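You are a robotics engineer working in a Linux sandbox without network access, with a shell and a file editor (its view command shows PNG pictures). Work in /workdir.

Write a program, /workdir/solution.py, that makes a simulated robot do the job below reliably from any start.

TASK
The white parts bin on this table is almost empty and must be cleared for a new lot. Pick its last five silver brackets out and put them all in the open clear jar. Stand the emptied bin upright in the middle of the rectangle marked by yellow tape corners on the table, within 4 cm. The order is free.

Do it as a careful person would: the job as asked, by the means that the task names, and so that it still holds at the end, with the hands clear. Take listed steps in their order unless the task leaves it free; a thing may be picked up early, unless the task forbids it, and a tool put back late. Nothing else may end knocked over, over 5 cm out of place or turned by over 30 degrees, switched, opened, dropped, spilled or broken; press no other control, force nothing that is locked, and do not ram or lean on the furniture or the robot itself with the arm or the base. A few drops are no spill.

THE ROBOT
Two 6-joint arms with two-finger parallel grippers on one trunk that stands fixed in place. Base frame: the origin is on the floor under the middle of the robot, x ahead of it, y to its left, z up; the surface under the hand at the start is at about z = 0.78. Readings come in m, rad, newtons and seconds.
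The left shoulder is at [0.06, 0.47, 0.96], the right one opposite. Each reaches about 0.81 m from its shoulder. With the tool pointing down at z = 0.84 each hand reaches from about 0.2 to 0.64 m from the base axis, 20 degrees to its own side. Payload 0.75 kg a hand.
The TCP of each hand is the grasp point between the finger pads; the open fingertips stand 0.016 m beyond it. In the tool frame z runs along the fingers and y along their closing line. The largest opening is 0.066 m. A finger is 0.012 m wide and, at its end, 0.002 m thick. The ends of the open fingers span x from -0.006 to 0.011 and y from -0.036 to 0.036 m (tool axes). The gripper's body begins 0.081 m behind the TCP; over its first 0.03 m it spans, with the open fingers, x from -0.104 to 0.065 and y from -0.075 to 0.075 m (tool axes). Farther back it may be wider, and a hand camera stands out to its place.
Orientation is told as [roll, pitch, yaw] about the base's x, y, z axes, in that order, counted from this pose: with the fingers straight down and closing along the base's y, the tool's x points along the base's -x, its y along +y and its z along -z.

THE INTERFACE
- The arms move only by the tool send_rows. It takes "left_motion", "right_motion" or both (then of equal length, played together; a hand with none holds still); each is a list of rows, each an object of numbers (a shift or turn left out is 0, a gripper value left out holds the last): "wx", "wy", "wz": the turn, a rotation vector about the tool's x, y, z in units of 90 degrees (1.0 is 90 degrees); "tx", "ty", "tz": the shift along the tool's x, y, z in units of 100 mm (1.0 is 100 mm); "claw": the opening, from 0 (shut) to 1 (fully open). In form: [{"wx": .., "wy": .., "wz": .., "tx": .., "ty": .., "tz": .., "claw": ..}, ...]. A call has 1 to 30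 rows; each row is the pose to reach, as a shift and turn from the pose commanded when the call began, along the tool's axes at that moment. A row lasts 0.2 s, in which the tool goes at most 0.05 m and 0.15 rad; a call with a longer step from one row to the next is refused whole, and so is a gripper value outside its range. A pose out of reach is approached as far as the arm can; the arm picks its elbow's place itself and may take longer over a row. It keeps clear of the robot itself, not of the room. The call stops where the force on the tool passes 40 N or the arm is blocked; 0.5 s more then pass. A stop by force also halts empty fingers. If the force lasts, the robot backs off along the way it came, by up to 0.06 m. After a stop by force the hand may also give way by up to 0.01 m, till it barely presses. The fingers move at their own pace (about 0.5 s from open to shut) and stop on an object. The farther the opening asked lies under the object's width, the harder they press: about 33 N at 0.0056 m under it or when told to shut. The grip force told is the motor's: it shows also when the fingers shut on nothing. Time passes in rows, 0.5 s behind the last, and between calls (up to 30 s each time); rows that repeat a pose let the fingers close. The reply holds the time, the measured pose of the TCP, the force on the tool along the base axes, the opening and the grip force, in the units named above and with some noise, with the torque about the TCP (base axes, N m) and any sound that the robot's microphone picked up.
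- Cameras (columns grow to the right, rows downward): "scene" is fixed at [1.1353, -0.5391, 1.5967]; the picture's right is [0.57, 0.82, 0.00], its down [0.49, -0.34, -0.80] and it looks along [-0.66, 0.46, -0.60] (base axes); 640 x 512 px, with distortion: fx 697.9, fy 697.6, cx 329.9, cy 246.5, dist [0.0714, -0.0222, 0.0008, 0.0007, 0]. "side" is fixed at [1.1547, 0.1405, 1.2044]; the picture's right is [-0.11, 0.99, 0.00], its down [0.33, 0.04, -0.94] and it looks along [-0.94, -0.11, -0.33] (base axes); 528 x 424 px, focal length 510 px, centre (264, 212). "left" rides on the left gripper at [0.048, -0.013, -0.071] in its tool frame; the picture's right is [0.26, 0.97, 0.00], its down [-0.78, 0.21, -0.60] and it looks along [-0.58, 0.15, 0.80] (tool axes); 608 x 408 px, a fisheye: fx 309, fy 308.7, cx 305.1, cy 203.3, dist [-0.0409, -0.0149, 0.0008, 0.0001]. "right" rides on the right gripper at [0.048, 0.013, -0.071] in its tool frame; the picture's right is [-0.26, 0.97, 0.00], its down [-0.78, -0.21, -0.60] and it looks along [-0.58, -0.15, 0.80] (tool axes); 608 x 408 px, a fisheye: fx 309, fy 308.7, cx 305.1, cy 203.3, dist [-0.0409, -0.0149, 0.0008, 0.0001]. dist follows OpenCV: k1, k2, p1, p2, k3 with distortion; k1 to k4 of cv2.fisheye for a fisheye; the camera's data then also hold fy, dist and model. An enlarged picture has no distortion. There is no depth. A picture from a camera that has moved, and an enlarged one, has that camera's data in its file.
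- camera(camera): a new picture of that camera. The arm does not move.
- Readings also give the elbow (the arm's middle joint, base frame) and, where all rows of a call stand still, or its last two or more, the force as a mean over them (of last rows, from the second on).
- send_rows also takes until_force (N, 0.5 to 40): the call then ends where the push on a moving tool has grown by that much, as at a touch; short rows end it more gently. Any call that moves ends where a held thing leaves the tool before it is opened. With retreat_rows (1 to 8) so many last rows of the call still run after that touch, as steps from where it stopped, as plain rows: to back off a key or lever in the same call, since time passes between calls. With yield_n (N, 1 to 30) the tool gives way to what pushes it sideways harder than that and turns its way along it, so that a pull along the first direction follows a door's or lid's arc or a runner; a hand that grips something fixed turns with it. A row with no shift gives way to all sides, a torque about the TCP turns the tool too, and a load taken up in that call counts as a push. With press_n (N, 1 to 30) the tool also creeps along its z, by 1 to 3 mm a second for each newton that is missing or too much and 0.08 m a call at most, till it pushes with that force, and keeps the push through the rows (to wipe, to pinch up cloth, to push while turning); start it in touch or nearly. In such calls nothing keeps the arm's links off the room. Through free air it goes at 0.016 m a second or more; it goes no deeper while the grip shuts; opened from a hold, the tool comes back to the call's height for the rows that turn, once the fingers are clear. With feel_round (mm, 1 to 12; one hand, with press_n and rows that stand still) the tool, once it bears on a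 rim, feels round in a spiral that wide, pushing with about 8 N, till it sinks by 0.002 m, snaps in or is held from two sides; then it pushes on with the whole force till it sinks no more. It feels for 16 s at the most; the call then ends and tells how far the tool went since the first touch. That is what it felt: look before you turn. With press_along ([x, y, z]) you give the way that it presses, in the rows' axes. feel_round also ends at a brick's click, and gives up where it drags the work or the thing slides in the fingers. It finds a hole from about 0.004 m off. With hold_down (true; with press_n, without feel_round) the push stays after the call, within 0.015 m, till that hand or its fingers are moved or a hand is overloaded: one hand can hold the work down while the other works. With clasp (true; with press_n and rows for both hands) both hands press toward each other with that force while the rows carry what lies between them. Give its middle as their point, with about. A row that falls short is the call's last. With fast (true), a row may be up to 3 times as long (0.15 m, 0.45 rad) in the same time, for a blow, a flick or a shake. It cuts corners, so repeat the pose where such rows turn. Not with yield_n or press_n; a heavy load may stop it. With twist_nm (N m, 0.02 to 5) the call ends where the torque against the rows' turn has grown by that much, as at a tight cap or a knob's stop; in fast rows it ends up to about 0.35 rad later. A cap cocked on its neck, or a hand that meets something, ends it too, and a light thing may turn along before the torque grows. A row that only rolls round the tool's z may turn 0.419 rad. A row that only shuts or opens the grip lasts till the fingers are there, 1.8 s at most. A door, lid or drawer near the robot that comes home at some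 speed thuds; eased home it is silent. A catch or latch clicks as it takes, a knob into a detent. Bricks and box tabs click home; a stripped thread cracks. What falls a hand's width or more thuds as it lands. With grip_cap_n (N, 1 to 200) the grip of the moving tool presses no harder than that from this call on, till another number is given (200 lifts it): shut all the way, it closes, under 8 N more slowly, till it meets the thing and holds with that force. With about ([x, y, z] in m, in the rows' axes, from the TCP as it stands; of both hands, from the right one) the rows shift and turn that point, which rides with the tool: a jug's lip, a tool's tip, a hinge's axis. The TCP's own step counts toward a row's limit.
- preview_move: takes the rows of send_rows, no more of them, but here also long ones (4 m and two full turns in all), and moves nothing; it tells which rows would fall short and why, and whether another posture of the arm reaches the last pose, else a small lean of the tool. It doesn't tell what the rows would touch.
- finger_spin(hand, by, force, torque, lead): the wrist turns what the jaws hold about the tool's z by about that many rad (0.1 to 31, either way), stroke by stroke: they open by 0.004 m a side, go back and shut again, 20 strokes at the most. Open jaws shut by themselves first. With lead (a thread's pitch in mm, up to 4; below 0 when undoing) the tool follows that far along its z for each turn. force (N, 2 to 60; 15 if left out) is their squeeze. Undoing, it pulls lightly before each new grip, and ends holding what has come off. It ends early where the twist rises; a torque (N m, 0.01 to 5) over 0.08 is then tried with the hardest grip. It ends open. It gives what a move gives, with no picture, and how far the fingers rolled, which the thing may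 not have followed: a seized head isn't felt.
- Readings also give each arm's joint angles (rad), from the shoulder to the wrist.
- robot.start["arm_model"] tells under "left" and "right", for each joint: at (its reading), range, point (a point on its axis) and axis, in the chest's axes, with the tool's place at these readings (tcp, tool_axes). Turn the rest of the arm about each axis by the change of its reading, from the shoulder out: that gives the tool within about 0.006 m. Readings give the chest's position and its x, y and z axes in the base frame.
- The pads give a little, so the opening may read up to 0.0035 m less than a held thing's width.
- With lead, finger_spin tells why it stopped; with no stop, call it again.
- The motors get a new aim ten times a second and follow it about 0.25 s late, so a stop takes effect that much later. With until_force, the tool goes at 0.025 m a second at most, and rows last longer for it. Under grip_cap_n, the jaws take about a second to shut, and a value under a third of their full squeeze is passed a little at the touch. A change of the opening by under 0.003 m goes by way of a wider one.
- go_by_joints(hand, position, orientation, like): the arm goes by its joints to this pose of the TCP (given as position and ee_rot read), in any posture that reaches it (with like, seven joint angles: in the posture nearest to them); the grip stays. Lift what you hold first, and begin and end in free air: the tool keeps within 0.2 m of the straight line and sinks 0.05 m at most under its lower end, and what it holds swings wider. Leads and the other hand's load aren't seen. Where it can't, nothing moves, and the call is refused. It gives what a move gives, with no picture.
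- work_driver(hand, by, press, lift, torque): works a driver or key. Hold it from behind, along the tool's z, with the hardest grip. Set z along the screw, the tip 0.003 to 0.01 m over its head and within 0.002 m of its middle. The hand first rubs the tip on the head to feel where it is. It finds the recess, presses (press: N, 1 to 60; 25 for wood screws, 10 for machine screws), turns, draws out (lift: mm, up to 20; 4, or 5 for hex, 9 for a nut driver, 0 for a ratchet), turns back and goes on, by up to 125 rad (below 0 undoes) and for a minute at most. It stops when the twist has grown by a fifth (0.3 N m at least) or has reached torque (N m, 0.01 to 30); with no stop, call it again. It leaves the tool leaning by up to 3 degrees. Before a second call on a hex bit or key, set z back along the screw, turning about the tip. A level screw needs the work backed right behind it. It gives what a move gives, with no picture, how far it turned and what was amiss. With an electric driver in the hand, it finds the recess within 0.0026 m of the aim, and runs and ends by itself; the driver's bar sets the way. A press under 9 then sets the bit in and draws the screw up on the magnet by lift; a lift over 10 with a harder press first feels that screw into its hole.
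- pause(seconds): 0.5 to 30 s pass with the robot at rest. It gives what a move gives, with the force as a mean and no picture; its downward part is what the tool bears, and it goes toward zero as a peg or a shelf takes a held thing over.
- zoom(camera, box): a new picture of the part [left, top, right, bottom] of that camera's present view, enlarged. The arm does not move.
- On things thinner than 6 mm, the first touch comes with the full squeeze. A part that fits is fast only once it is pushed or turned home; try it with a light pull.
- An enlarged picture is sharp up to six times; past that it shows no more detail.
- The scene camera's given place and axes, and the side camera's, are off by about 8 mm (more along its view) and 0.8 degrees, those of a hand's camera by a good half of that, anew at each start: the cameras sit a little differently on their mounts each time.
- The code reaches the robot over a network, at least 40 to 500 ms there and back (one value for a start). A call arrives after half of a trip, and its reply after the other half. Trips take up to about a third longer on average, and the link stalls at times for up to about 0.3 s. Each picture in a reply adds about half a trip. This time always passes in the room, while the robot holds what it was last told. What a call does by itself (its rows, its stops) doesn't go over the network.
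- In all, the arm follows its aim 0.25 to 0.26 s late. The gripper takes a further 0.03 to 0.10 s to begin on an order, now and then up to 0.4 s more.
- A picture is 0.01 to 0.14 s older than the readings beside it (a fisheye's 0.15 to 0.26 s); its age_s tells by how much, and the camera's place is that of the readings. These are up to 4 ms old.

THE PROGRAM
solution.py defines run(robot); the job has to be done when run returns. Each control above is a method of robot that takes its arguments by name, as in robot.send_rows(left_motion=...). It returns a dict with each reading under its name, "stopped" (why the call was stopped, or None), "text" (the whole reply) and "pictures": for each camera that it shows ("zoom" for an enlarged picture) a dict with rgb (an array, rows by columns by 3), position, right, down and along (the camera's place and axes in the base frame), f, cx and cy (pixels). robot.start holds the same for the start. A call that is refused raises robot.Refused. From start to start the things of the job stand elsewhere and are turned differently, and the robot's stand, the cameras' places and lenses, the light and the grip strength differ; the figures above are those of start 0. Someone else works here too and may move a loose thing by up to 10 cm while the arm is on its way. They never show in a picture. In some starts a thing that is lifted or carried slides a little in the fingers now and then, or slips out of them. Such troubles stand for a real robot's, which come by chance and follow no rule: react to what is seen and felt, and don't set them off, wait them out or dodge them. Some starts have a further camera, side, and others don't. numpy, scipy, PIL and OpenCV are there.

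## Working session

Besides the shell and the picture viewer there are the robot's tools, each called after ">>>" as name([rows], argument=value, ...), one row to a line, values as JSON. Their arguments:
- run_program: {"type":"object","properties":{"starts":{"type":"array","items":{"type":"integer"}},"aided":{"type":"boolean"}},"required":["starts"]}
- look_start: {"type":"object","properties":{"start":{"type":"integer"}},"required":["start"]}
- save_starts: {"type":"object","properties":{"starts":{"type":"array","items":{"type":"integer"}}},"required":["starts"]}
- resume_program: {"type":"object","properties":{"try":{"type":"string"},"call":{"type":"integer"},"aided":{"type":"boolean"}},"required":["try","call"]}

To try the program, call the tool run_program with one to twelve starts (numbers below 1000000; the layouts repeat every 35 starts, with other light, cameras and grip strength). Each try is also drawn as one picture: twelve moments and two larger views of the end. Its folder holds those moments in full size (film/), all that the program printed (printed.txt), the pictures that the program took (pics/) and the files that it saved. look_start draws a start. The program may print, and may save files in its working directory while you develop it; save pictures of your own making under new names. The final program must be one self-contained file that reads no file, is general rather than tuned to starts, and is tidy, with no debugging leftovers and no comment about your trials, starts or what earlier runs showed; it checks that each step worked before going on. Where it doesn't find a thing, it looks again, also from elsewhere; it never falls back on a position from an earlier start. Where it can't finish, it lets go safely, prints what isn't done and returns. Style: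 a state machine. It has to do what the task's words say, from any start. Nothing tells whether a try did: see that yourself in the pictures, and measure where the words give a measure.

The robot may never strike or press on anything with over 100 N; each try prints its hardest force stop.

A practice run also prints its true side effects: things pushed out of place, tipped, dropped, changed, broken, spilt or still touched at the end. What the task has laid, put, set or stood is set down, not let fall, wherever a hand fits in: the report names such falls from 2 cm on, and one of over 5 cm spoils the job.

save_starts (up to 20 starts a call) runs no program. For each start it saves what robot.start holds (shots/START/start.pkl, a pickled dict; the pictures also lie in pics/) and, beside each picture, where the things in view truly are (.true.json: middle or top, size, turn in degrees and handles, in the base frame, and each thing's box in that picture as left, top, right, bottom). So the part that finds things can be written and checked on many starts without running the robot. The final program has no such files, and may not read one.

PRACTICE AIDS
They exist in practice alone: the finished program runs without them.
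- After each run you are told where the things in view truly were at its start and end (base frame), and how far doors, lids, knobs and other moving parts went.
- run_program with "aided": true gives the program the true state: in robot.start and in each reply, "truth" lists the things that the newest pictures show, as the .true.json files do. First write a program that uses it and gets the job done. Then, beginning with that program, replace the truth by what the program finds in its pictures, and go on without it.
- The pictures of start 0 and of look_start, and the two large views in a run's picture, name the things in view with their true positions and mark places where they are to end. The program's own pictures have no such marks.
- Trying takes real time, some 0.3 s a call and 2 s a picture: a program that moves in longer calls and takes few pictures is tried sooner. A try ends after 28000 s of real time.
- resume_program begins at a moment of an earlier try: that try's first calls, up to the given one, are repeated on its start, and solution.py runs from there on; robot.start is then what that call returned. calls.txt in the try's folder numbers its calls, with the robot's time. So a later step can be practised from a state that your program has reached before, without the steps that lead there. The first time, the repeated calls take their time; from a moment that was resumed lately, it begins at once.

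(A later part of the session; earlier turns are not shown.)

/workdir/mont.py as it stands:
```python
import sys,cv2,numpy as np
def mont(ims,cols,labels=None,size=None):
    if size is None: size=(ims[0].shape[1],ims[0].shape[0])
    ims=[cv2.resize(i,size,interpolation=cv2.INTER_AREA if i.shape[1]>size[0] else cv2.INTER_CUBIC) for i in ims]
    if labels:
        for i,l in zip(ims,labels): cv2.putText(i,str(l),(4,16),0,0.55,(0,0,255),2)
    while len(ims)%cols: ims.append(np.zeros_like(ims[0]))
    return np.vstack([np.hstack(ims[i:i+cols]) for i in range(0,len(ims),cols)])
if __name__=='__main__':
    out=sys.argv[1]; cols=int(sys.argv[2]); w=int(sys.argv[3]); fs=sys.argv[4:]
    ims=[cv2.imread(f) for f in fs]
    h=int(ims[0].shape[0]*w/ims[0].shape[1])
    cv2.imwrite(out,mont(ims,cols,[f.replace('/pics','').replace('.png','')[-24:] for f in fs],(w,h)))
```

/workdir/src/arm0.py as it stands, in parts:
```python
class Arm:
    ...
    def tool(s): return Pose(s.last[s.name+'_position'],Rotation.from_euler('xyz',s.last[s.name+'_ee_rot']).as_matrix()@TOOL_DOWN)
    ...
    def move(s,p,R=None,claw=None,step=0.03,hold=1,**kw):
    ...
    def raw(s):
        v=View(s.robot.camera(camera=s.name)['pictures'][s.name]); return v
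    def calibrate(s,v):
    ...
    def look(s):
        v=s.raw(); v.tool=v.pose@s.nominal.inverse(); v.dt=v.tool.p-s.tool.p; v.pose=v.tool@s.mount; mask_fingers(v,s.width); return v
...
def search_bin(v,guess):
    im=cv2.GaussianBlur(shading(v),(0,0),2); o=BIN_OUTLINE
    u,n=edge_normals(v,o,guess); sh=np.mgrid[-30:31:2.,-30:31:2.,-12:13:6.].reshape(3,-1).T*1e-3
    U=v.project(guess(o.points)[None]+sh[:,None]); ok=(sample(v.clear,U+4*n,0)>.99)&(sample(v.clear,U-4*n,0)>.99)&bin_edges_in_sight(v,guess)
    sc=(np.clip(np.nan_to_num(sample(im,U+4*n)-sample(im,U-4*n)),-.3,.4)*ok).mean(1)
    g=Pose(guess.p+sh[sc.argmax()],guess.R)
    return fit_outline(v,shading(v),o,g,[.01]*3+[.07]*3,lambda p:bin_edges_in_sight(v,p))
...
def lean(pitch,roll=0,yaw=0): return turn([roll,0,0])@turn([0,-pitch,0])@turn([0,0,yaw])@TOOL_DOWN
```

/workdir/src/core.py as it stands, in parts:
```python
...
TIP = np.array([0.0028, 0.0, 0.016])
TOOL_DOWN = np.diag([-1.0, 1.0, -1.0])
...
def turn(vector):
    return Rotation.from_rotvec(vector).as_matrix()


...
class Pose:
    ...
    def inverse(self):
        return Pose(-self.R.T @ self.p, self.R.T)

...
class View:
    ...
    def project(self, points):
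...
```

```bash
cd /workdir; ls runs; for d in runs/00[567]*; do ls $d; grep -E "FIT|calib" $d/printed.txt; done; cat runs/006*/printed.txt | grep -v FIT
```

```text
003_start1
004_start0
005_start0
005_start1
005_start32
calls.txt
dbg0.png
dbg14.png
dbg3.png
dbg9.png
film
film.png
pics
printed.txt
solution.py
calib left 0.9833333333333333 [ 4.1  3.7 -1.6] [-0.02  0.18 -0.3 ]
FIT 111 133 tip err [-2.8  0.8  1.7] rot err [-1.81  1.94 -0.6 ] cam dt [0.  0.2 0.3] [0.853, 0.485, 0.0, 1.257, -0.154, 1.271, 0.888]
FIT 101 124 tip err [-2.6  0.6  1.5] rot err [-1.52  1.95 -0.23] cam dt [ 0.2 -0.1  0.2] [0.853, 0.52, 0.0, 1.319, -0.161, 1.168, 0.908]
FIT 91 112 tip err [-2.5  1.1  1.6] rot err [-1.75  1.94  0.07] cam dt [ 0.3 -0.2 -0.2] [0.853, 0.553, 0.0, 1.365, -0.168, 1.093, 0.922]
FIT 85 101 tip err [-2.7  0.7  1.4] rot err [-1.42  1.74  0.09] cam dt [-0.1 -0.2  0.2] [0.881, 0.552, 0.0, 1.433, -0.175, 1.068, 0.958]
FIT 49 79 tip err [ -4.5 -24.5   0.1] rot err [-1.85  0.17 -0.21] cam dt [ 0.2  0.  -0.1] [0.862, 0.501, 0.0, 1.517, -0.175, 1.028, 0.944]
FIT 93 110 tip err [-2.6  0.5  1.3] rot err [-1.23  1.74  0.07] cam dt [-0.2 -0.1  0. ] [0.885, 0.513, 0.0, 1.45, -0.178, 1.056, 0.963]
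FIT 87 108 tip err [-2.8 -0.   0.9] rot err [-0.72  1.64  0.14] cam dt [0.2 0.1 0.1] [0.909, 0.562, 0.0, 1.368, -0.178, 1.093, 0.983]
FIT 53 76 tip err [-4.8  0.5  1.4] rot err [-1.13  1.12  0.11] cam dt [-0.1  0.2  0.1] [0.892, 0.55, 0.0, 1.438, -0.18, 1.063, 0.972]
FIT 94 113 tip err [-2.4  1.2  1.4] rot err [-1.8   1.82  0.09] cam dt [-0.2 -0.1 -0.1] [0.86, 0.555, 0.0, 1.377, -0.175, 1.082, 0.932]
FIT 83 105 tip err [-2.4  0.8  1.2] rot err [-1.54  1.78  0.26] cam dt [0.3 0.2 0.1] [0.859, 0.583, 0.0, 1.384, -0.176, 1.042, 0.935]
FIT 86 107 tip err [-2.4  1.1  1.2] rot err [-2.06  1.8   0.13] cam dt [-0.3  0.2  0.2] [0.859, 0.583, 0.0, 1.379, -0.175, 1.082, 0.932]
FIT 95 110 tip err [-2.5 -0.2  2.6] rot err [-2.1   1.77 -0.24] cam dt [ 0.1  0.1 -0.3] [0.817, 0.616, 0.0, 1.258, -0.044, 1.229, 0.826]
FIT 62 106 tip err [  0.  -24.9  -8.4] rot err [-1.51  0.57 -0.5 ] cam dt [-0.2 -0.   0.2] [0.899, 0.541, 0.0, 1.482, -0.333, 0.951, 1.07]
FIT 77 105 tip err [-1.4 25.5  0.9] rot err [-1.06  0.49  0.28] cam dt [0.6 0.4 0.5] [0.836, 0.541, 0.0, 1.464, -0.028, 0.894, 0.867]
FIT 92 111 tip err [-2.5 -0.3  1.2] rot err [-1.37  2.03  0.01] cam dt [0.  0.6 0.4] [0.855, 0.553, 0.0, 1.382, -0.175, 1.077, 1.429]
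FIT 92 117 tip err [-2.3  1.5  1. ] rot err [-2.02  1.72 -0.13] cam dt [ 0.1 -0.1  0.2] [0.857, 0.555, 0.0, 1.381, -0.171, 1.08, 0.426]
FIT 91 111 tip err [-2.5  1.5  1.3] rot err [-2.22  1.83  0.08] cam dt [ 0.1 -0.1  0. ] [0.857, 0.557, 0.0, 1.379, -0.175, 1.086, 0.927]
calls.txt
dbg0.png
dbg14.png
dbg3.png
dbg9.png
film
film.png
pics
printed.txt
solution.py
calib left 0.9833333333333333 [-3.9  6.2  0.6] [-0.33  0.02 -0.08]
FIT 87 105 tip err [-0.3  1.7 -0.1] rot err [ 1.5  -0.55 -1.73] cam dt [ 0.   0.1 -0.1] [0.915, 0.641, 0.0, 0.981, -0.155, 1.398, 0.932]
FIT 69 92 tip err [ 0.9  2.  -0.4] rot err [ 1.48 -0.19 -1.7 ] cam dt [ 0.1  0.1 -0.3] [0.916, 0.661, 0.0, 1.066, -0.161, 1.288, 0.955]
FIT 65 81 tip err [ 1.3  2.  -0.4] rot err [ 1.54  0.04 -1.56] cam dt [-0.   0.4 -0.4] [0.916, 0.691, 0.0, 1.117, -0.166, 1.208, 0.969]
FIT 73 87 tip err [ 0.8  2.7 -0.7] rot err [ 0.76 -0.35 -2.07] cam dt [ 0.4  0.4 -0.2] [0.946, 0.686, 0.0, 1.204, -0.173, 1.173, 1.007]
FIT 77 88 tip err [ 1.   3.3 -1.1] rot err [ 0.27 -0.65 -2.28] cam dt [ 0.2  0.1 -0.4] [0.929, 0.623, 0.0, 1.309, -0.173, 1.126, 0.997]
FIT 86 101 tip err [ 0.8  2.8 -0.7] rot err [ 1.16 -0.33 -1.94] cam dt [0.3 0.  0.1] [0.948, 0.641, 0.0, 1.22, -0.173, 1.168, 1.009]
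FIT 80 101 tip err [ 1.   1.5 -1.1] rot err [ 2.09 -0.54 -1.77] cam dt [ 0.2  0.2 -0.3] [0.969, 0.705, 0.0, 1.107, -0.173, 1.218, 1.021]
FIT 74 87 tip err [ 1.   2.6 -0.7] rot err [ 1.1  -0.32 -1.97] cam dt [ 0.1  0.4 -0.2] [0.951, 0.686, 0.0, 1.203, -0.173, 1.175, 1.014]
FIT 66 81 tip err [ 1.4  2.5 -0.7] rot err [ 1.35  0.03 -1.56] cam dt [-0. -0. -0.] [0.922, 0.693, 0.0, 1.131, -0.169, 1.199, 0.974]
FIT 53 91 tip err [  1.1 -32.5  -1. ] rot err [ 2.37 -0.34 -1.6 ] cam dt [-0.1  0.2 -0.3] [0.92, 0.716, 0.0, 1.141, -0.169, 1.159, 0.976]
FIT 58 73 tip err [ 0.9  2.4 -0.8] rot err [ 1.25  0.01 -1.57] cam dt [0.2 0.4 0. ] [0.92, 0.716, 0.0, 1.136, -0.169, 1.197, 0.974]
FIT 75 88 tip err [ 1.   2.2 -0.4] rot err [ 1.01 -0.01 -1.75] cam dt [ 0.   0.3 -0.2] [0.878, 0.763, 0.0, 0.986, -0.038, 1.356, 0.88]
FIT 49 88 tip err [  1.  -32.   -1.5] rot err [ 1.43 -1.14 -2.31] cam dt [ 0.1  0.4 -0.2] [0.962, 0.675, 0.0, 1.246, -0.319, 1.072, 1.091]
FIT 57 93 tip err [-0.8 -6.7 16.4] rot err [-4.07  1.65 -2.7 ] cam dt [0.1 0.2 0.1] [0.902, 0.674, 0.0, 1.243, -0.047, 0.984, 0.939]
FIT 74 86 tip err [ 0.9  1.6 -0.7] rot err [ 1.38  0.06 -1.8 ] cam dt [0.2 0.3 0.1] [0.915, 0.684, 0.0, 1.141, -0.166, 1.19, 1.461]
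FIT 49 101 tip err [-9.7 -9.5 15.6] rot err [ 6.16  1.59 -0.98] cam dt [-0.4  0.3 -0.1] [0.918, 0.693, 0.0, 1.129, -0.169, 1.199, 0.478]
FIT 64 80 tip err [ 1.1  2.3 -0.6] rot err [ 1.5   0.02 -1.54] cam dt [ 0.1  0.1 -0.2] [0.918, 0.693, 0.0, 1.127, -0.171, 1.203, 0.969]
calls.txt
dbg0.png
dbg14.png
dbg3.png
dbg9.png
film
film.png
pics
printed.txt
solution.py
calib left 0.9833333333333333 [ 13.3   0.5 -14. ] [-0.17  0.09 -0.06]
FIT 107 132 tip err [-0.1 -2.1  1.6] rot err [ 0.3  -0.62  5.45] cam dt [ 0.1 -0.3 -0.1] [0.92, 0.628, 0.0, 1.007, -0.159, 1.381, 0.939]
FIT 99 128 tip err [-0.5 -2.1  1.2] rot err [ 0.37 -0.82  5.33] cam dt [ 0.  -0.2 -0.1] [0.92, 0.66, 0.0, 1.07, -0.162, 1.281, 0.953]
FIT 93 118 tip err [-0.4 -2.3  0.8] rot err [ 0.82 -0.98  5.34] cam dt [ 0.3 -0.  -0.3] [0.92, 0.691, 0.0, 1.115, -0.168, 1.206, 0.967]
FIT 44 89 tip err [-3.1 25.7  3.4] rot err [-1.15 -0.22  4.77] cam dt [ 0.3 -0.3 -0.2] [0.948, 0.688, 0.0, 1.199, -0.175, 1.175, 1.005]
FIT 39 71 tip err [-16.3  -2.1   1.4] rot err [ 1.05 -1.34  5.15] cam dt [-0.1 -0.3 -0.1] [0.929, 0.632, 0.0, 1.299, -0.175, 1.124, 0.995]
FIT 56 97 tip err [-4.6 23.5  4.6] rot err [-0.89 -0.51  4.98] cam dt [ 0.2 -0.2 -0.3] [0.949, 0.642, 0.0, 1.215, -0.175, 1.166, 1.009]
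FIT 58 90 tip err [-3.5 -1.6  1.1] rot err [-0.26 -1.88  5.08] cam dt [ 0.2 -0.1  0.1] [0.972, 0.702, 0.0, 1.108, -0.175, 1.216, 1.021]
FIT 49 88 tip err [-2.8 26.   4. ] rot err [-1.71  0.04  4.71] cam dt [ 0.2 -0.2 -0.1] [0.955, 0.686, 0.0, 1.204, -0.175, 1.171, 1.014]
FIT 89 116 tip err [-0.4 -2.   0.9] rot err [ 0.68 -0.99  5.41] cam dt [ 0.2 -0.1 -0.2] [0.92, 0.686, 0.0, 1.134, -0.171, 1.199, 0.972]
FIT 87 113 tip err [-0.1 -2.6  0.9] rot err [ 1.2  -1.12  5.41] cam dt [ 0.   0.  -0.3] [0.92, 0.709, 0.0, 1.148, -0.171, 1.154, 0.979]
FIT 65 113 tip err [-0.5 26.5  1.9] rot err [-2.72 -0.4   4.88] cam dt [ 0.4 -0.3 -0.2] [0.92, 0.709, 0.0, 1.138, -0.171, 1.197, 0.976]
FIT 73 118 tip err [-0.4 26.2  1.5] rot err [-3.45 -0.5   5.08] cam dt [ 0.2  0.  -0. ] [0.88, 0.757, 0.0, 0.99, -0.038, 1.358, 0.883]
FIT 60 107 tip err [-1.  27.9  2. ] rot err [-2.57 -0.56  4.64] cam dt [ 0.1 -0.2 -0.4] [0.96, 0.67, 0.0, 1.26, -0.321, 1.058, 1.096]
FIT 86 104 tip err [-0.6 -2.  -0.3] rot err [ 1.23 -0.4   5.28] cam dt [ 0.3 -0.2 -0.1] [0.902, 0.668, 0.0, 1.241, -0.045, 0.988, 0.941]
FIT 93 120 tip err [ 0.3 -1.6  1.2] rot err [ 0.2  -0.72  5.23] cam dt [-0.1 -0.3 -0.5] [0.918, 0.691, 0.0, 1.124, -0.168, 1.206, 1.47]
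FIT 100 122 tip err [-0.8 -1.1  0.9] rot err [ 0.22 -0.79  5.25] cam dt [ 0.6 -0.3 -0.2] [0.92, 0.693, 0.0, 1.124, -0.173, 1.204, 0.48]
FIT 90 116 tip err [-0.3 -2.3  0.7] rot err [ 0.89 -1.11  5.34] cam dt [ 0.4 -0.2 -0.2] [0.92, 0.693, 0.0, 1.129, -0.171, 1.199, 0.972]cat: 'runs/006*/printed.txt': No such file or directory
```

```bash
cd /workdir; cat > probe4.py <<'E'
def goto(A,tip,R,claw=None,tol=0.001,n=4,step=0.03):
    p=np.array(tip)-R@TIP
    A.move(p+(A.cmd.p-A.tool.p)*0,R,claw=claw,hold=1,step=step)
    for i in range(n):
        e=np.array(tip)-A.tool(TIP)
        if np.linalg.norm(e)<tol: break
        A.move(A.cmd.p+e,R,hold=0)
def descend(A,tip,R):
    for i in range(8):
        e=np.array(tip)-A.tool(TIP)
        if abs(e[2])<0.0008: break
        A.move(A.cmd.p+e*[1,1,0.8 if e[2]<-0.003 else 1],R,hold=0,step=0.01)
def run(robot):
    np.set_printoptions(suppress=True,linewidth=200)
    T={t['name']:t for t in robot.start['truth']}
    b=np.array(T['white parts bin']['centre']); b[2]=0.78; j=np.array(T['sample jar']['centre'])
    L=Arm(robot,'left');Rr=Arm(robot,'right')
    Rr.move([0.3,-0.3,1.05],TOOL_DOWN)
    L.move([0.33,0.22,0.95],TOOL_DOWN); L.calibrate(L.raw())
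    R=lean(0.15); L.move(b+[0,0,0.15],R,claw=0.38,hold=2)
    v=L.look(); pose,good,seen=search_bin(v,Pose(b)); tip=v.tool(TIP); off=tip-(pose.inverse()(tip)+b); C=pose.R; print(off)
    for (dx,dy),zr in zip([(-.022,-.027),(-.022,0),(-.022,.027),(.022,-.018),(.022,.018)],[0.843,0.853,0.865,0.885,0.843]):
        t=b+[dx,dy,0.0415]+off; print('PICK')
        goto(L,t+[0,0,0.035],C@R,claw=0.38,n=0)
        descend(L,t+[0,0,0.014],C@R); descend(L,t,C@R)
        L.move(L.cmd.p,claw=0,hold=2); L.raw()
        L.move(L.cmd.p+[0,0,0.085],step=0.02); L.raw()
        Rj=C@turn([-0.2,0,0])@lean(0.15)
        t=np.array([j[0],j[1],zr])+off; print('JAR')
        goto(L,[t[0],t[1],0.895],Rj,n=1); L.raw()
        descend(L,t,Rj); L.raw()
        sc=View(robot.start['pictures']['side']); u=sc.project(j+[0,0,0.02])
        robot.zoom(camera='side',box=[int(u[0]-55),int(u[1]-44),int(u[0]+55),int(u[1]+44)])
        L.move(L.cmd.p,claw=0.3,hold=2)
        L.move(L.cmd.p+[0,0,0.92-zr],step=0.02); r=robot.camera(camera='left')
        print([(t['name'],t['centre'],t['yaw'],t['tilt']) for t in r['truth'] if t['name'] in('steel bracket','sample jar','white parts bin')])
E
cat src/core.py src/arm0.py probe4.py > solution.py
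```

```text
(no output)
```

>>> run_program(starts=[0], aided=true)

```text
start 0: the program ran to its end; ended at 139 s after 139 calls; force stops 0; side effects: none; picture: runs/006_start0/film.png
truly, at the start (base frame, m): steel bracket middle [0.398, 0.1, 0.824], turned 0.0 degrees; sample jar middle [0.398, -0.031, 0.821], turned 178.0 degrees; steel bracket middle [0.398, 0.127, 0.824], turned 0.0 degrees; steel bracket middle [0.398, 0.073, 0.824], turned 0.0 degrees; steel bracket middle [0.442, 0.118, 0.824], turned 0.0 degrees; steel bracket middle [0.442, 0.082, 0.824], turned 0.0 degrees; white parts bin middle [0.42, 0.1, 0.813], turned -90.0 degrees; yellow tape marks top [0.578, 0.02, 0.78], turned -90.0 degrees; jar lid middle [0.4, -0.15, 0.787], turned -90.0 degrees; rusty bracket middle [0.65, 0.315, 0.784], turned -127.0 degrees; pocket tray middle [0.582, 0.48, 0.784], turned -90.0 degrees
truly, at the end (base frame, m): steel bracket middle [0.406, -0.028, 0.789], turned -22.0 degrees; sample jar middle [0.392, -0.021, 0.821], turned 177.0 degrees; steel bracket middle [0.406, -0.023, 0.791], turned -22.0 degrees; steel bracket middle [0.379, -0.021, 0.789], turned -13.0 degrees; steel bracket middle [0.399, -0.028, 0.797], turned 3.0 degrees; steel bracket middle [0.401, -0.026, 0.794], turned 15.0 degrees; white parts bin middle [0.42, 0.099, 0.813], turned -90.0 degrees; yellow tape marks top [0.578, 0.02, 0.78], turned -90.0 degrees; jar lid middle [0.4, -0.15, 0.787], turned -90.0 degrees; cable tie middle [0.687, -0.128, 0.782], turned 140.0 degrees; lamp button middle [0.596, -0.426, 0.802], slid to -0.0 (shut 0.0, open 0.002); lamp head middle [0.665, -0.383, 1.235], turned to 45.0 degrees (shut -30.0, open 45.0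); task lamp middle [0.646, -0.438, 0.982], turned -90.0 degrees; rusty bracket middle [0.65, 0.315, 0.784], turned -127.0 degrees
truly, parts that move: lamp button slides from 0 (shut) to 2 (open) mm: -0 at the start, -0 to -0 on the way, -0 at the end; lamp head turns from -30 (shut) to 45 (open) degrees: 45 at the start, 45 to 45 on the way, 45 at the end
 0.1 None []
   left cmd [0.4482 0.1162 0.865 ] err mm [-4.2  1.2 -7.9] deg [ 0.8  0.8 -0. ] [-0.3, -0.6, -1.4] 0.0246 0.1 None []
   left cmd [0.449  0.1151 0.8592] err mm [-3.4  0.8 -1.6] deg [ 0.3  0.4 -0.1] [-9.7, 10.2, 0.5] 0.0246 0.0 None []
   left cmd [0.448  0.1156 0.853 ] err mm [ 0.4 -1.7  4.7] deg [-0.3 -0.3 -0.3] [3.7, -5.6, 4.7] 0.0246 0.0 None []
   left cmd [0.444  0.1184 0.8467] err mm [ 0.5 -0.3  0.9] deg [ 0.   0.  -0.3] [6.2, -6.9, 3.2] 0.0246 0.1 None []
   left cmd [0.444  0.1168 0.8489] err mm [ 0.3  1.7 -2.2] deg [ 0.   0.1 -0.3] [-3.7, 4.6, -0.8] 0.0246 0.0 None []
   left cmd [0.4442 0.1148 0.8521] err mm [ 0.2  3.5 -2.9] deg [ 0.2  0.2 -0.2] [-9.4, 12.3, -2.3] 0.0246 0.1 None []
   left cmd [0.4444 0.113  0.8414] err mm [0.5 3.1 2.7] deg [ 0. -0.  0.] [-7.8, 8.7, 2.5] 0.0246 0.0 None []
   left cmd [0.444  0.1134 0.8348] err mm [1.9 1.2 4.2] deg [-0.2 -0.2 -0.1] [-3.5, 4.6, 4.7] 0.0246 0.1 None []
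   left cmd [0.4425 0.1154 0.8322] err mm [ 3.  -0.6  4.4] deg [-0.3 -0.3 -0. ] [7.2, -7.4, 7.9] 0.0247 0.9 None []
   left cmd [0.4425 0.1154 0.8322] err mm [ 3.  -0.6  4.5] deg [-0.3 -0.4 -0. ] [2.4, -1.9, 4.3] 0.0136 33.2 None []
   left cmd [0.4425 0.1154 0.9172] err mm [ -0.9   3.1 -18.1] deg [1.7 1.3 0.3] [-1.6, 2.9, -9.3] 0.0136 32.6 None []
JAR
   left cmd [ 0.4005 -0.0292  0.911 ] err mm [2.4 0.8 0.4] deg [ 0.3 -0.4  0. ] [-15.3, 24.7, -4.0] 0.0136 32.8 None []
   left cmd [ 0.398  -0.0301  0.9106] err mm [3.4 0.7 0.7] deg [ 0.2 -0.3  0.1] [4.0, -5.8, 3.8] 0.0136 33.2 None []
   left cmd [ 0.397  -0.03    0.8673] err mm [2.3 0.2 5.8] deg [-0.1 -0.4  0.1] [2.8, -4.7, 5.3] 0.0136 32.9 None []
   left cmd [ 0.398  -0.0294  0.8545] err mm [ 1.7 -0.9  5.6] deg [-0.1 -0.4 -0.1] [3.4, -4.0, 5.9] 0.0136 32.8 None []
   left cmd [ 0.3987 -0.0283  0.8515] err mm [ 0.7 -1.9  5.3] deg [-0.1 -0.4 -0.2] [2.7, -5.6, 5.5] 0.0136 33.1 None []
   left cmd [ 0.3987 -0.0283  0.8515] err mm [ 0.9 -1.3  2. ] deg [ 0.1 -0.3 -0.1] [4.0, -6.7, 4.6] 0.0198 0.2 None []
   left cmd [ 0.3987 -0.0283  0.9285] err mm [ -1.3   1.8 -24.5] deg [ 2.   1.1 -0.1] [-2.9, 2.0, -8.3] 0.0198 0.0 None []
[('steel bracket', [0.406, -0.028, 0.789], -22.0, 18), ('sample jar', [0.392, -0.021, 0.821], 177.0, 0), ('steel bracket', [0.406, -0.023, 0.791], -22.0, 18), ('steel bracket', [0.379, -0.021, 0.789], -13.0, 24), ('steel bracket', [0.399, -0.028, 0.797], 3.0, 18), ('steel bracket', [0.401, -0.026, 0.794], 15.0, 18), ('white parts bin', [0.42, 0.099, 0.813], -90.0, 0)]
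```

```bash
cd /workdir; d=$(ls -d runs/*|tail -1); head -48 $d/printed.txt; ls $d/pics/*.png | wc -l; python3 mont.py v/a.png 5 400 $(ls $d/pics/*.png | tail -30)
```

```text
   right cmd [ 0.3  -0.3   1.05] err mm [ 1.7  0.2 -2.6] deg [ 0.1  0.7 -0. ] [10.4, 9.1, 5.8] 0.0658 0.1 None []
   left cmd [0.33 0.22 0.95] err mm [ 0.9 -1.3  5.8] deg [-0.2 -0.3  0.1] [2.2, -1.6, 6.2] 0.066 0.1 None []
calib left 0.9666666666666667 [ 4.1  3.7 -1.6] [ 0.    0.19 -0.31]
   left cmd [0.42 0.1  0.93] err mm [-0.2  2.9  1.3] deg [-0.2 -0.1  0.1] [-12.7, 15.0, -3.8] 0.0251 0.0 None []
[ 0.00266679 -0.00091359 -0.0018969 ]
PICK
   left cmd [0.4005 0.0715 0.8708] err mm [3.3 0.4 5.6] deg [-0.5 -0.1  0.1] [1.8, -2.3, 4.9] 0.0251 0.1 None []
   left cmd [0.3972 0.0713 0.8496] err mm [ 3.1 -0.9  5.7] deg [-0.5 -0.2  0.1] [3.9, -3.6, 6.3] 0.0251 0.2 None []
   left cmd [0.3973 0.0726 0.8452] err mm [ 2.4 -1.6  5.5] deg [-0.5 -0.2  0.1] [2.4, -3.0, 5.5] 0.0251 0.1 None []
   left cmd [0.3981 0.0732 0.8444] err mm [ 1.6 -2.1  5.8] deg [-0.5 -0.2  0.1] [0.9, -3.1, 6.0] 0.0251 0.0 None []
   left cmd [0.3988 0.0738 0.8329] err mm [ 1.1 -3.   6.3] deg [-0.5 -0.2 -0.2] [2.0, -3.8, 5.7] 0.0251 0.1 None []
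   left cmd [0.3994 0.0747 0.8302] err mm [ 0.6 -3.4  6.3] deg [-0.5 -0.1 -0.2] [2.5, -5.1, 9.2] 0.025 0.8 None []
   left cmd [0.3994 0.0747 0.8302] err mm [ 1.6 -2.8  6. ] deg [-0.2 -0.5 -0.2] [2.0, -3.5, 7.8] 0.0138 32.9 None []
   left cmd [0.3994 0.0747 0.9152] err mm [ -1.3   1.3 -19.4] deg [ 2.1  1.  -0.1] [-1.5, 1.9, -8.9] 0.0138 32.3 None []
JAR
   left cmd [ 0.4005 -0.0292  0.911 ] err mm [2.2 1.6 2. ] deg [ 0.3 -0.4  0. ] [-15.2, 24.2, -4.9] 0.0138 33.3 None []
   left cmd [ 0.3982 -0.0309  0.909 ] err mm [1.7 0.8 3.2] deg [ 0.3 -0.4  0. ] [-8.5, 14.5, -0.7] 0.0138 33.0 None []
   left cmd [ 0.3986 -0.0301  0.865 ] err mm [ 1.4 -0.6  5.2] deg [ 0.  -0.5 -0.1] [3.8, -4.4, 5.7] 0.0138 33.1 None []
   left cmd [ 0.399  -0.0287  0.8545] err mm [ 0.1 -0.8  4.5] deg [ 0.  -0.5 -0.2] [3.5, -6.1, 5.4] 0.0138 33.2 None []
   left cmd [ 0.4002 -0.0284  0.8527] err mm [-1.  -1.1  4.6] deg [ 0.  -0.4 -0.2] [-0.3, 0.2, 4.7] 0.0138 33.0 None []
   left cmd [ 0.4002 -0.0284  0.8527] err mm [-0.8 -1.1  4.5] deg [ 0.1 -0.5 -0.2] [-5.7, 10.3, -0.9] 0.0199 0.0 None []
   left cmd [ 0.4002 -0.0284  0.9297] err mm [ -2.8   1.9 -25.3] deg [ 2.3  1.1 -0.2] [-2.5, 1.8, -7.9] 0.0199 0.0 None []
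[('steel bracket', [0.398, 0.1, 0.824], 0.0, 0), ('sample jar', [0.396, -0.027, 0.821], 178.0, 0), ('steel bracket', [0.398, 0.127, 0.824], 0.0, 0), ('steel bracket', [0.397, -0.032, 0.788], -11.0, 0), ('steel bracket', [0.442, 0.118, 0.824], 0.0, 0), ('steel bracket', [0.442, 0.082, 0.824], 0.0, 0), ('white parts bin', [0.42, 0.1, 0.813], -90.0, 0)]
PICK
   left cmd [0.4005 0.0985 0.8708] err mm [ -2.5   0.4 -14.6] deg [1.3 0.8 0.2] [12.7, -16.5, -2.7] 0.0245 0.0 None []
   left cmd [0.4032 0.0978 0.8657] err mm [-2.7  1.2 -9.1] deg [0.9 0.5 0.1] [4.3, -8.6, -0.9] 0.0245 0.0 None []
   left cmd [0.4034 0.0971 0.8603] err mm [-1.6  0.7 -3.7] deg [0.6 0.2 0. ] [-1.0, 1.4, 1.5] 0.0245 0.0 None []
   left cmd [0.4022 0.0977 0.8549] err mm [ 0.4 -0.6  0.6] deg [ 0.2 -0.1 -0.2] [5.6, -7.5, 3.4] 0.0245 0.1 None []
   left cmd [0.4    0.099  0.8504] err mm [ 1.7 -0.9  1.2] deg [ 0.  -0.1 -0.1] [4.7, -7.1, 3.6] 0.0245 0.0 None []
   left cmd [0.3988 0.0995 0.8486] err mm [ 2.  -0.2  0.5] deg [ 0.2 -0.2  0.1] [6.5, -7.5, 3.5] 0.0245 0.1 None []
   left cmd [0.3984 0.0987 0.838 ] err mm [ 3.3 -0.9  6.3] deg [-0.3 -0.5  0.1] [2.8, -2.7, 6.3] 0.0245 0.1 None []
   left cmd [0.3971 0.0995 0.8312] err mm [ 2.7 -0.8  6.6] deg [-0.3 -0.5  0.1] [3.6, -2.4, 5.5] 0.0245 0.0 None []
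   left cmd [0.3976 0.0994 0.8293] err mm [ 2.2 -0.8  7.4] deg [-0.3 -0.5  0.1] [-0.5, -0.4, 8.6] 0.0248 0.5 None []
   left cmd [0.3982 0.0995 0.8284] err mm [ 1.8 -0.9  8.3] deg [-0.3 -0.5  0.1] [1.7, -1.6, 11.6] 0.0248 0.5 None []
   left cmd [0.3985 0.0995 0.8275] err mm [ 1.6 -1.1  9.1] deg [-0.3 -0.7 -0. ] [4.3, -7.1, 14.6] 0.0251 1.0 None []
   left cmd [0.3985 0.0995 0.8275] err mm [ 2.5 -1.3  9.2] deg [-0.5 -1.  -0.1] [3.8, -4.3, 12.7] 0.0136 33.2 None []
   left cmd [0.3985 0.0995 0.9125] err mm [ -1.7   2.8 -15.9] deg [1.7 1.  0.1] [-0.1, 0.4, -8.4] 0.0136 33.0 None []
JAR
   left cmd [ 0.4005 -0.0292  0.911 ] err mm [0.2 2.6 0.2] deg [ 0.5 -0.4  0.1] [-14.6, 23.7, -5.1] 0.0136 33.4 None []
   left cmd [ 0.4002 -0.032   0.9109] err mm [ 1.3  2.2 -0.5] deg [ 0.4 -0.4  0.2] [-15.2, 25.3, -3.6] 0.0136 33.1 None []
   left cmd [ 0.399  -0.0315  0.8762] err mm [ 2.8 -0.5  3.9] deg [ 0.1 -0.4  0.1] [4.5, -4.7, 6.4] 0.0136 33.0 None []
   left cmd [ 0.3976 -0.0288  0.8659] err mm [ 1.7  0.6 -1.5] deg [ 0.6 -0.1  0.1] [7.4, -9.8, 3.3] 0.0136 32.9 None []
   left cmd [ 0.3988 -0.03    0.8686] err mm [ 0.8  1.5 -2.6] deg [ 0.6 -0.2  0.2] [-12.5, 21.7, -2.1] 0.0136 33.0 None []
   left cmd [ 0.3996 -0.0308  0.8698] err mm [1.1 0.6 0. ] deg [ 0.4 -0.3  0.2] [-15.0, 22.6, -1.1] 0.0136 32.4 None []
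   left cmd [ 0.3993 -0.03    0.8671] err mm [ 1.3 -0.2  2.4] deg [ 0.4 -0.3  0.2] [-3.5, 8.5, 3.3] 0.0136 33.1 None []
   left cmd [ 0.3991 -0.0291  0.8647] err mm [ 1.3 -1.   2.4] deg [ 0.3 -0.3  0.1] [4.3, -6.9, 5.2] 0.0136 32.5 None []
   left cmd [ 0.3991 -0.0291  0.8647] err mm [ 1.3 -1.   2.2] deg [ 0.3 -0.3  0.1] [-5.7, 9.1, -2.2] 0.0196 0.0 None []
   left cmd [ 0.3991 -0.0291  0.9317] err mm [ -1.1   2.3 -25.4] deg [2.2 1.  0.2] [-1.5, 1.9, -8.8] 0.0196 0.1 None []
36
```

View /workdir/v/a.png

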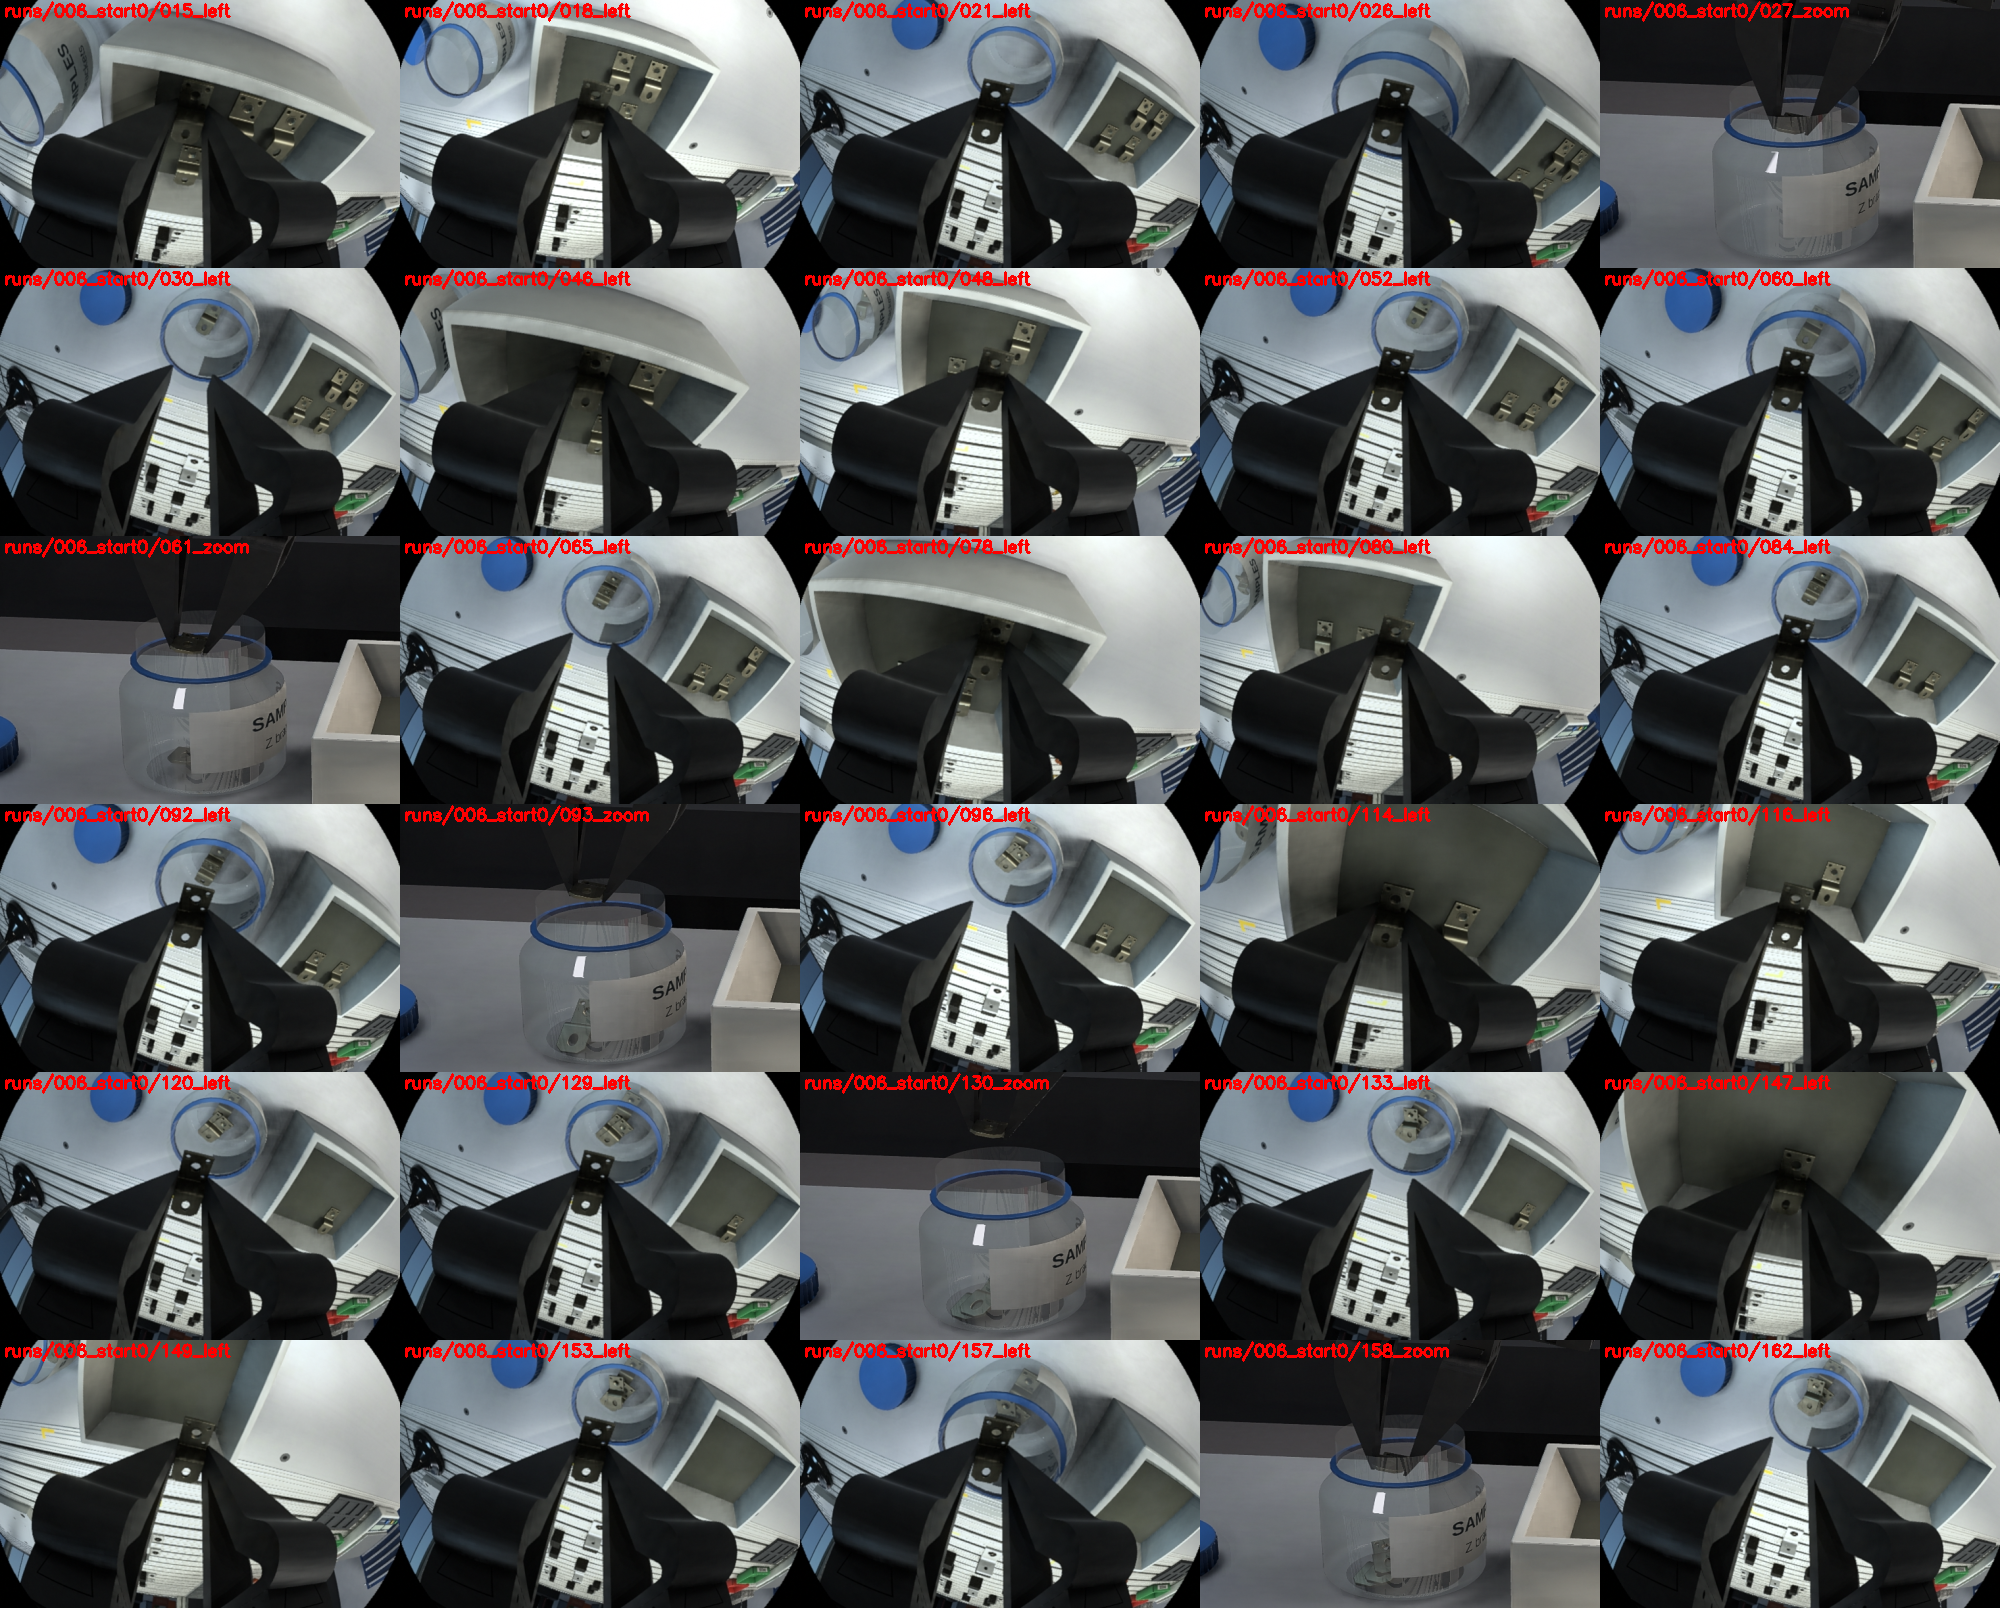

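```bash
cd /workdir; grep -o "('sample jar'[^)]*)" runs/006_start0/printed.txt; grep -B3 -A1 " 0.019[0-9] 0\.[0-9] " runs/006_start0/printed.txt | cut -c1-140 | grep -v "steel" | tail -20
```

```text
('sample jar', [0.396, -0.027, 0.821], 178.0, 0)
('sample jar', [0.396, -0.027, 0.821], 178.0, 0)
('sample jar', [0.396, -0.027, 0.821], 178.0, 0)
('sample jar', [0.396, -0.027, 0.821], 178.0, 0)
('sample jar', [0.392, -0.021, 0.821], 177.0, 0)
   left cmd [ 0.3991 -0.0291  0.8647] err mm [ 1.3 -1.   2.2] deg [ 0.3 -0.3  0.1] [-5.7, 9.1, -2.2] 0.0196 0.0 None []
   left cmd [ 0.3991 -0.0291  0.9317] err mm [ -1.1   2.3 -25.4] deg [2.2 1.  0.2] [-1.5, 1.9, -8.8] 0.0196 0.1 None []
--
   left cmd [ 0.4007 -0.0311  0.8823] err mm [-0.6  0.6  0.2] deg [ 0.1 -0.2 -0.3] [-15.4, 23.3, -2.0] 0.0136 33.5 None []
   left cmd [ 0.4011 -0.0298  0.8796] err mm [-0.7 -0.5  2.6] deg [ 0.2 -0.2 -0.2] [-6.1, 7.1, 2.0] 0.0136 33.1 None []
   left cmd [ 0.4011 -0.0288  0.8772] err mm [-0.  -1.   2.6] deg [ 0.  -0.3 -0.2] [3.5, -8.0, 5.0] 0.0136 33.0 None []
   left cmd [ 0.4011 -0.0288  0.8772] err mm [ 0.8 -0.2  1.8] deg [ 0.2 -0.5 -0.2] [2.9, -4.6, 3.5] 0.0195 0.1 None []
   left cmd [ 0.4011 -0.0288  0.9322] err mm [ -0.    0.9 -17.3] deg [1.6 0.5 0.1] [2.1, -3.1, -3.5] 0.0195 0.1 None []
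--
   left cmd [ 0.4003 -0.0298  0.8999] err mm [-0.3 -0.3  0.5] deg [ 0.5 -0.2 -0.1] [4.2, -9.9, 4.8] 0.0137 33.1 None []
   left cmd [ 0.4008 -0.0291  0.8986] err mm [-0.6 -1.   1.5] deg [ 0.5 -0.2 -0.1] [3.5, -7.1, 5.0] 0.0137 33.3 None []
   left cmd [ 0.401  -0.0284  0.8976] err mm [ 0.1 -0.8  1.1] deg [ 0.5 -0.2 -0.1] [4.9, -9.0, 6.2] 0.0137 32.4 None []
   left cmd [ 0.401  -0.0284  0.8976] err mm [-0.4 -0.1 -3.8] deg [ 0.6 -0.1 -0.1] [6.8, -12.3, 4.2] 0.0198 0.0 None ['heard: thud']
   left cmd [ 0.401  -0.0284  0.9326] err mm [ -1.1   1.6 -16.9] deg [1.6 0.4 0.1] [-6.5, 9.8, -7.8] 0.0198 0.0 None []
--
   left cmd [ 0.397  -0.03    0.8673] err mm [2.3 0.2 5.8] deg [-0.1 -0.4  0.1] [2.8, -4.7, 5.3] 0.0136 32.9 None []
   left cmd [ 0.398  -0.0294  0.8545] err mm [ 1.7 -0.9  5.6] deg [-0.1 -0.4 -0.1] [3.4, -4.0, 5.9] 0.0136 32.8 None []
   left cmd [ 0.3987 -0.0283  0.8515] err mm [ 0.7 -1.9  5.3] deg [-0.1 -0.4 -0.2] [2.7, -5.6, 5.5] 0.0136 33.1 None []
   left cmd [ 0.3987 -0.0283  0.8515] err mm [ 0.9 -1.3  2. ] deg [ 0.1 -0.3 -0.1] [4.0, -6.7, 4.6] 0.0198 0.2 None []
   left cmd [ 0.3987 -0.0283  0.9285] err mm [ -1.3   1.8 -24.5] deg [ 2.   1.1 -0.1] [-2.9, 2.0, -8.3] 0.0198 0.0 None []
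```

```bash
cd /workdir; cat > probe5.py <<'E'
def goto(A,tip,R,claw=None,step=0.03):
    A.move(np.array(tip)-R@TIP,R,claw=claw,hold=1,step=step)
def descend(A,tip,R,n=3):
    for i in range(n):
        e=np.array(tip)-A.tool(TIP)
        if abs(e[2])<0.0015: break
        A.move(A.cmd.p+e*[1,1,0.8 if e[2]<-0.006 else 1],R,hold=0,step=0.01)
def show(robot,A,P,pic=True):
    sc=View(robot.start['pictures']['side']); u=np.clip(sc.project(P),[100,80],[428,344])
    r=robot.zoom(camera='side',box=[int(u[0]-100),int(u[1]-80),int(u[0]+100),int(u[1]+80)]) if pic else A.last
    print([(t['name'],t['centre'],t['yaw'],t['tilt']) for t in r['truth'] if t['name'] in('sample jar','white parts bin')],'tip',A.tool(TIP).round(4))
    return [np.array(t['centre']) for t in r['truth'] if t['name']=='white parts bin'][0]
def run(robot):
    np.set_printoptions(suppress=True,linewidth=200)
    T={t['name']:t for t in robot.start['truth']}
    b=np.array(T['white parts bin']['centre']); b[2]=0.78
    L=Arm(robot,'left');Rr=Arm(robot,'right')
    Rr.move([0.3,-0.3,1.05],TOOL_DOWN)
    R=lean(0.85); g=b+[0,0.0585,0.048]
    goto(L,g+[0,0,0.06],R,claw=0.45); L.raw(); descend(L,g,R); L.move(L.cmd.p,claw=0,hold=2); show(robot,L,g)
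    L.move(L.cmd.p+[0,0,0.05],step=0.01); show(robot,L,g); L.raw()
    L.move(L.cmd.p+[0.12,0,0],step=0.02); show(robot,L,g,False)
    L.move(L.cmd.p+[0.038,-0.08,0],step=0.02); show(robot,L,L.cmd.p); L.raw()
    for i in range(7):
        L.move(L.cmd.p+[0,0,-0.01],step=0.01,hold=0); show(robot,L,g,False)
        if L.tool(TIP)[2]-(L.cmd(TIP)[2])>0.014: break
    L.move(L.cmd.p,claw=0.45,hold=2); L.move(L.cmd.p+[-0.03,0.0,0.1]); L.raw(); b=show(robot,L,g)
    L.move([0.33,0.3,1.0],TOOL_DOWN)
    R=lean(0.62); b[2]=0.78; g=b+[0,-0.0585,0.048]
    goto(Rr,g+[0,0,0.07],R,claw=0.45); Rr.raw(); descend(Rr,g,R); Rr.move(Rr.cmd.p,claw=0,hold=2); show(robot,Rr,g)
    Rr.move(Rr.cmd.p+[0,0,0.05],step=0.01); show(robot,Rr,g); Rr.raw()
    Rr.move(Rr.cmd.p+[-0.02,-0.02,0],step=0.01); show(robot,Rr,g,False)
    for i in range(7):
        Rr.move(Rr.cmd.p+[0,0,-0.01],step=0.01,hold=0); show(robot,Rr,g,False)
        if Rr.tool(TIP)[2]-(Rr.cmd(TIP)[2])>0.014: break
    Rr.move(Rr.cmd.p,claw=0.45,hold=2); Rr.move(Rr.cmd.p+[-0.03,0.0,0.1]); b=show(robot,Rr,g)
    for d in (0.575,0.58,0.585,0.59,0.595,0.6,0.605):
        R=TOOL_DOWN; p=np.array([0.06+d*0.8,-0.47+d*0.6,0.76]); q=Rr.cmd.R.T@(p-Rr.cmd.p)*10; w=Rotation.from_matrix(Rr.cmd.R.T@R).as_rotvec()/(np.pi/2)
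        print(d,robot.preview_move(right_motion=[dict(tx=q[0],ty=q[1],tz=q[2],wx=w[0],wy=w[1],wz=w[2])])['text'])
E
cat src/core.py src/arm0.py probe5.py > solution.py
```

```text
(no output)
```

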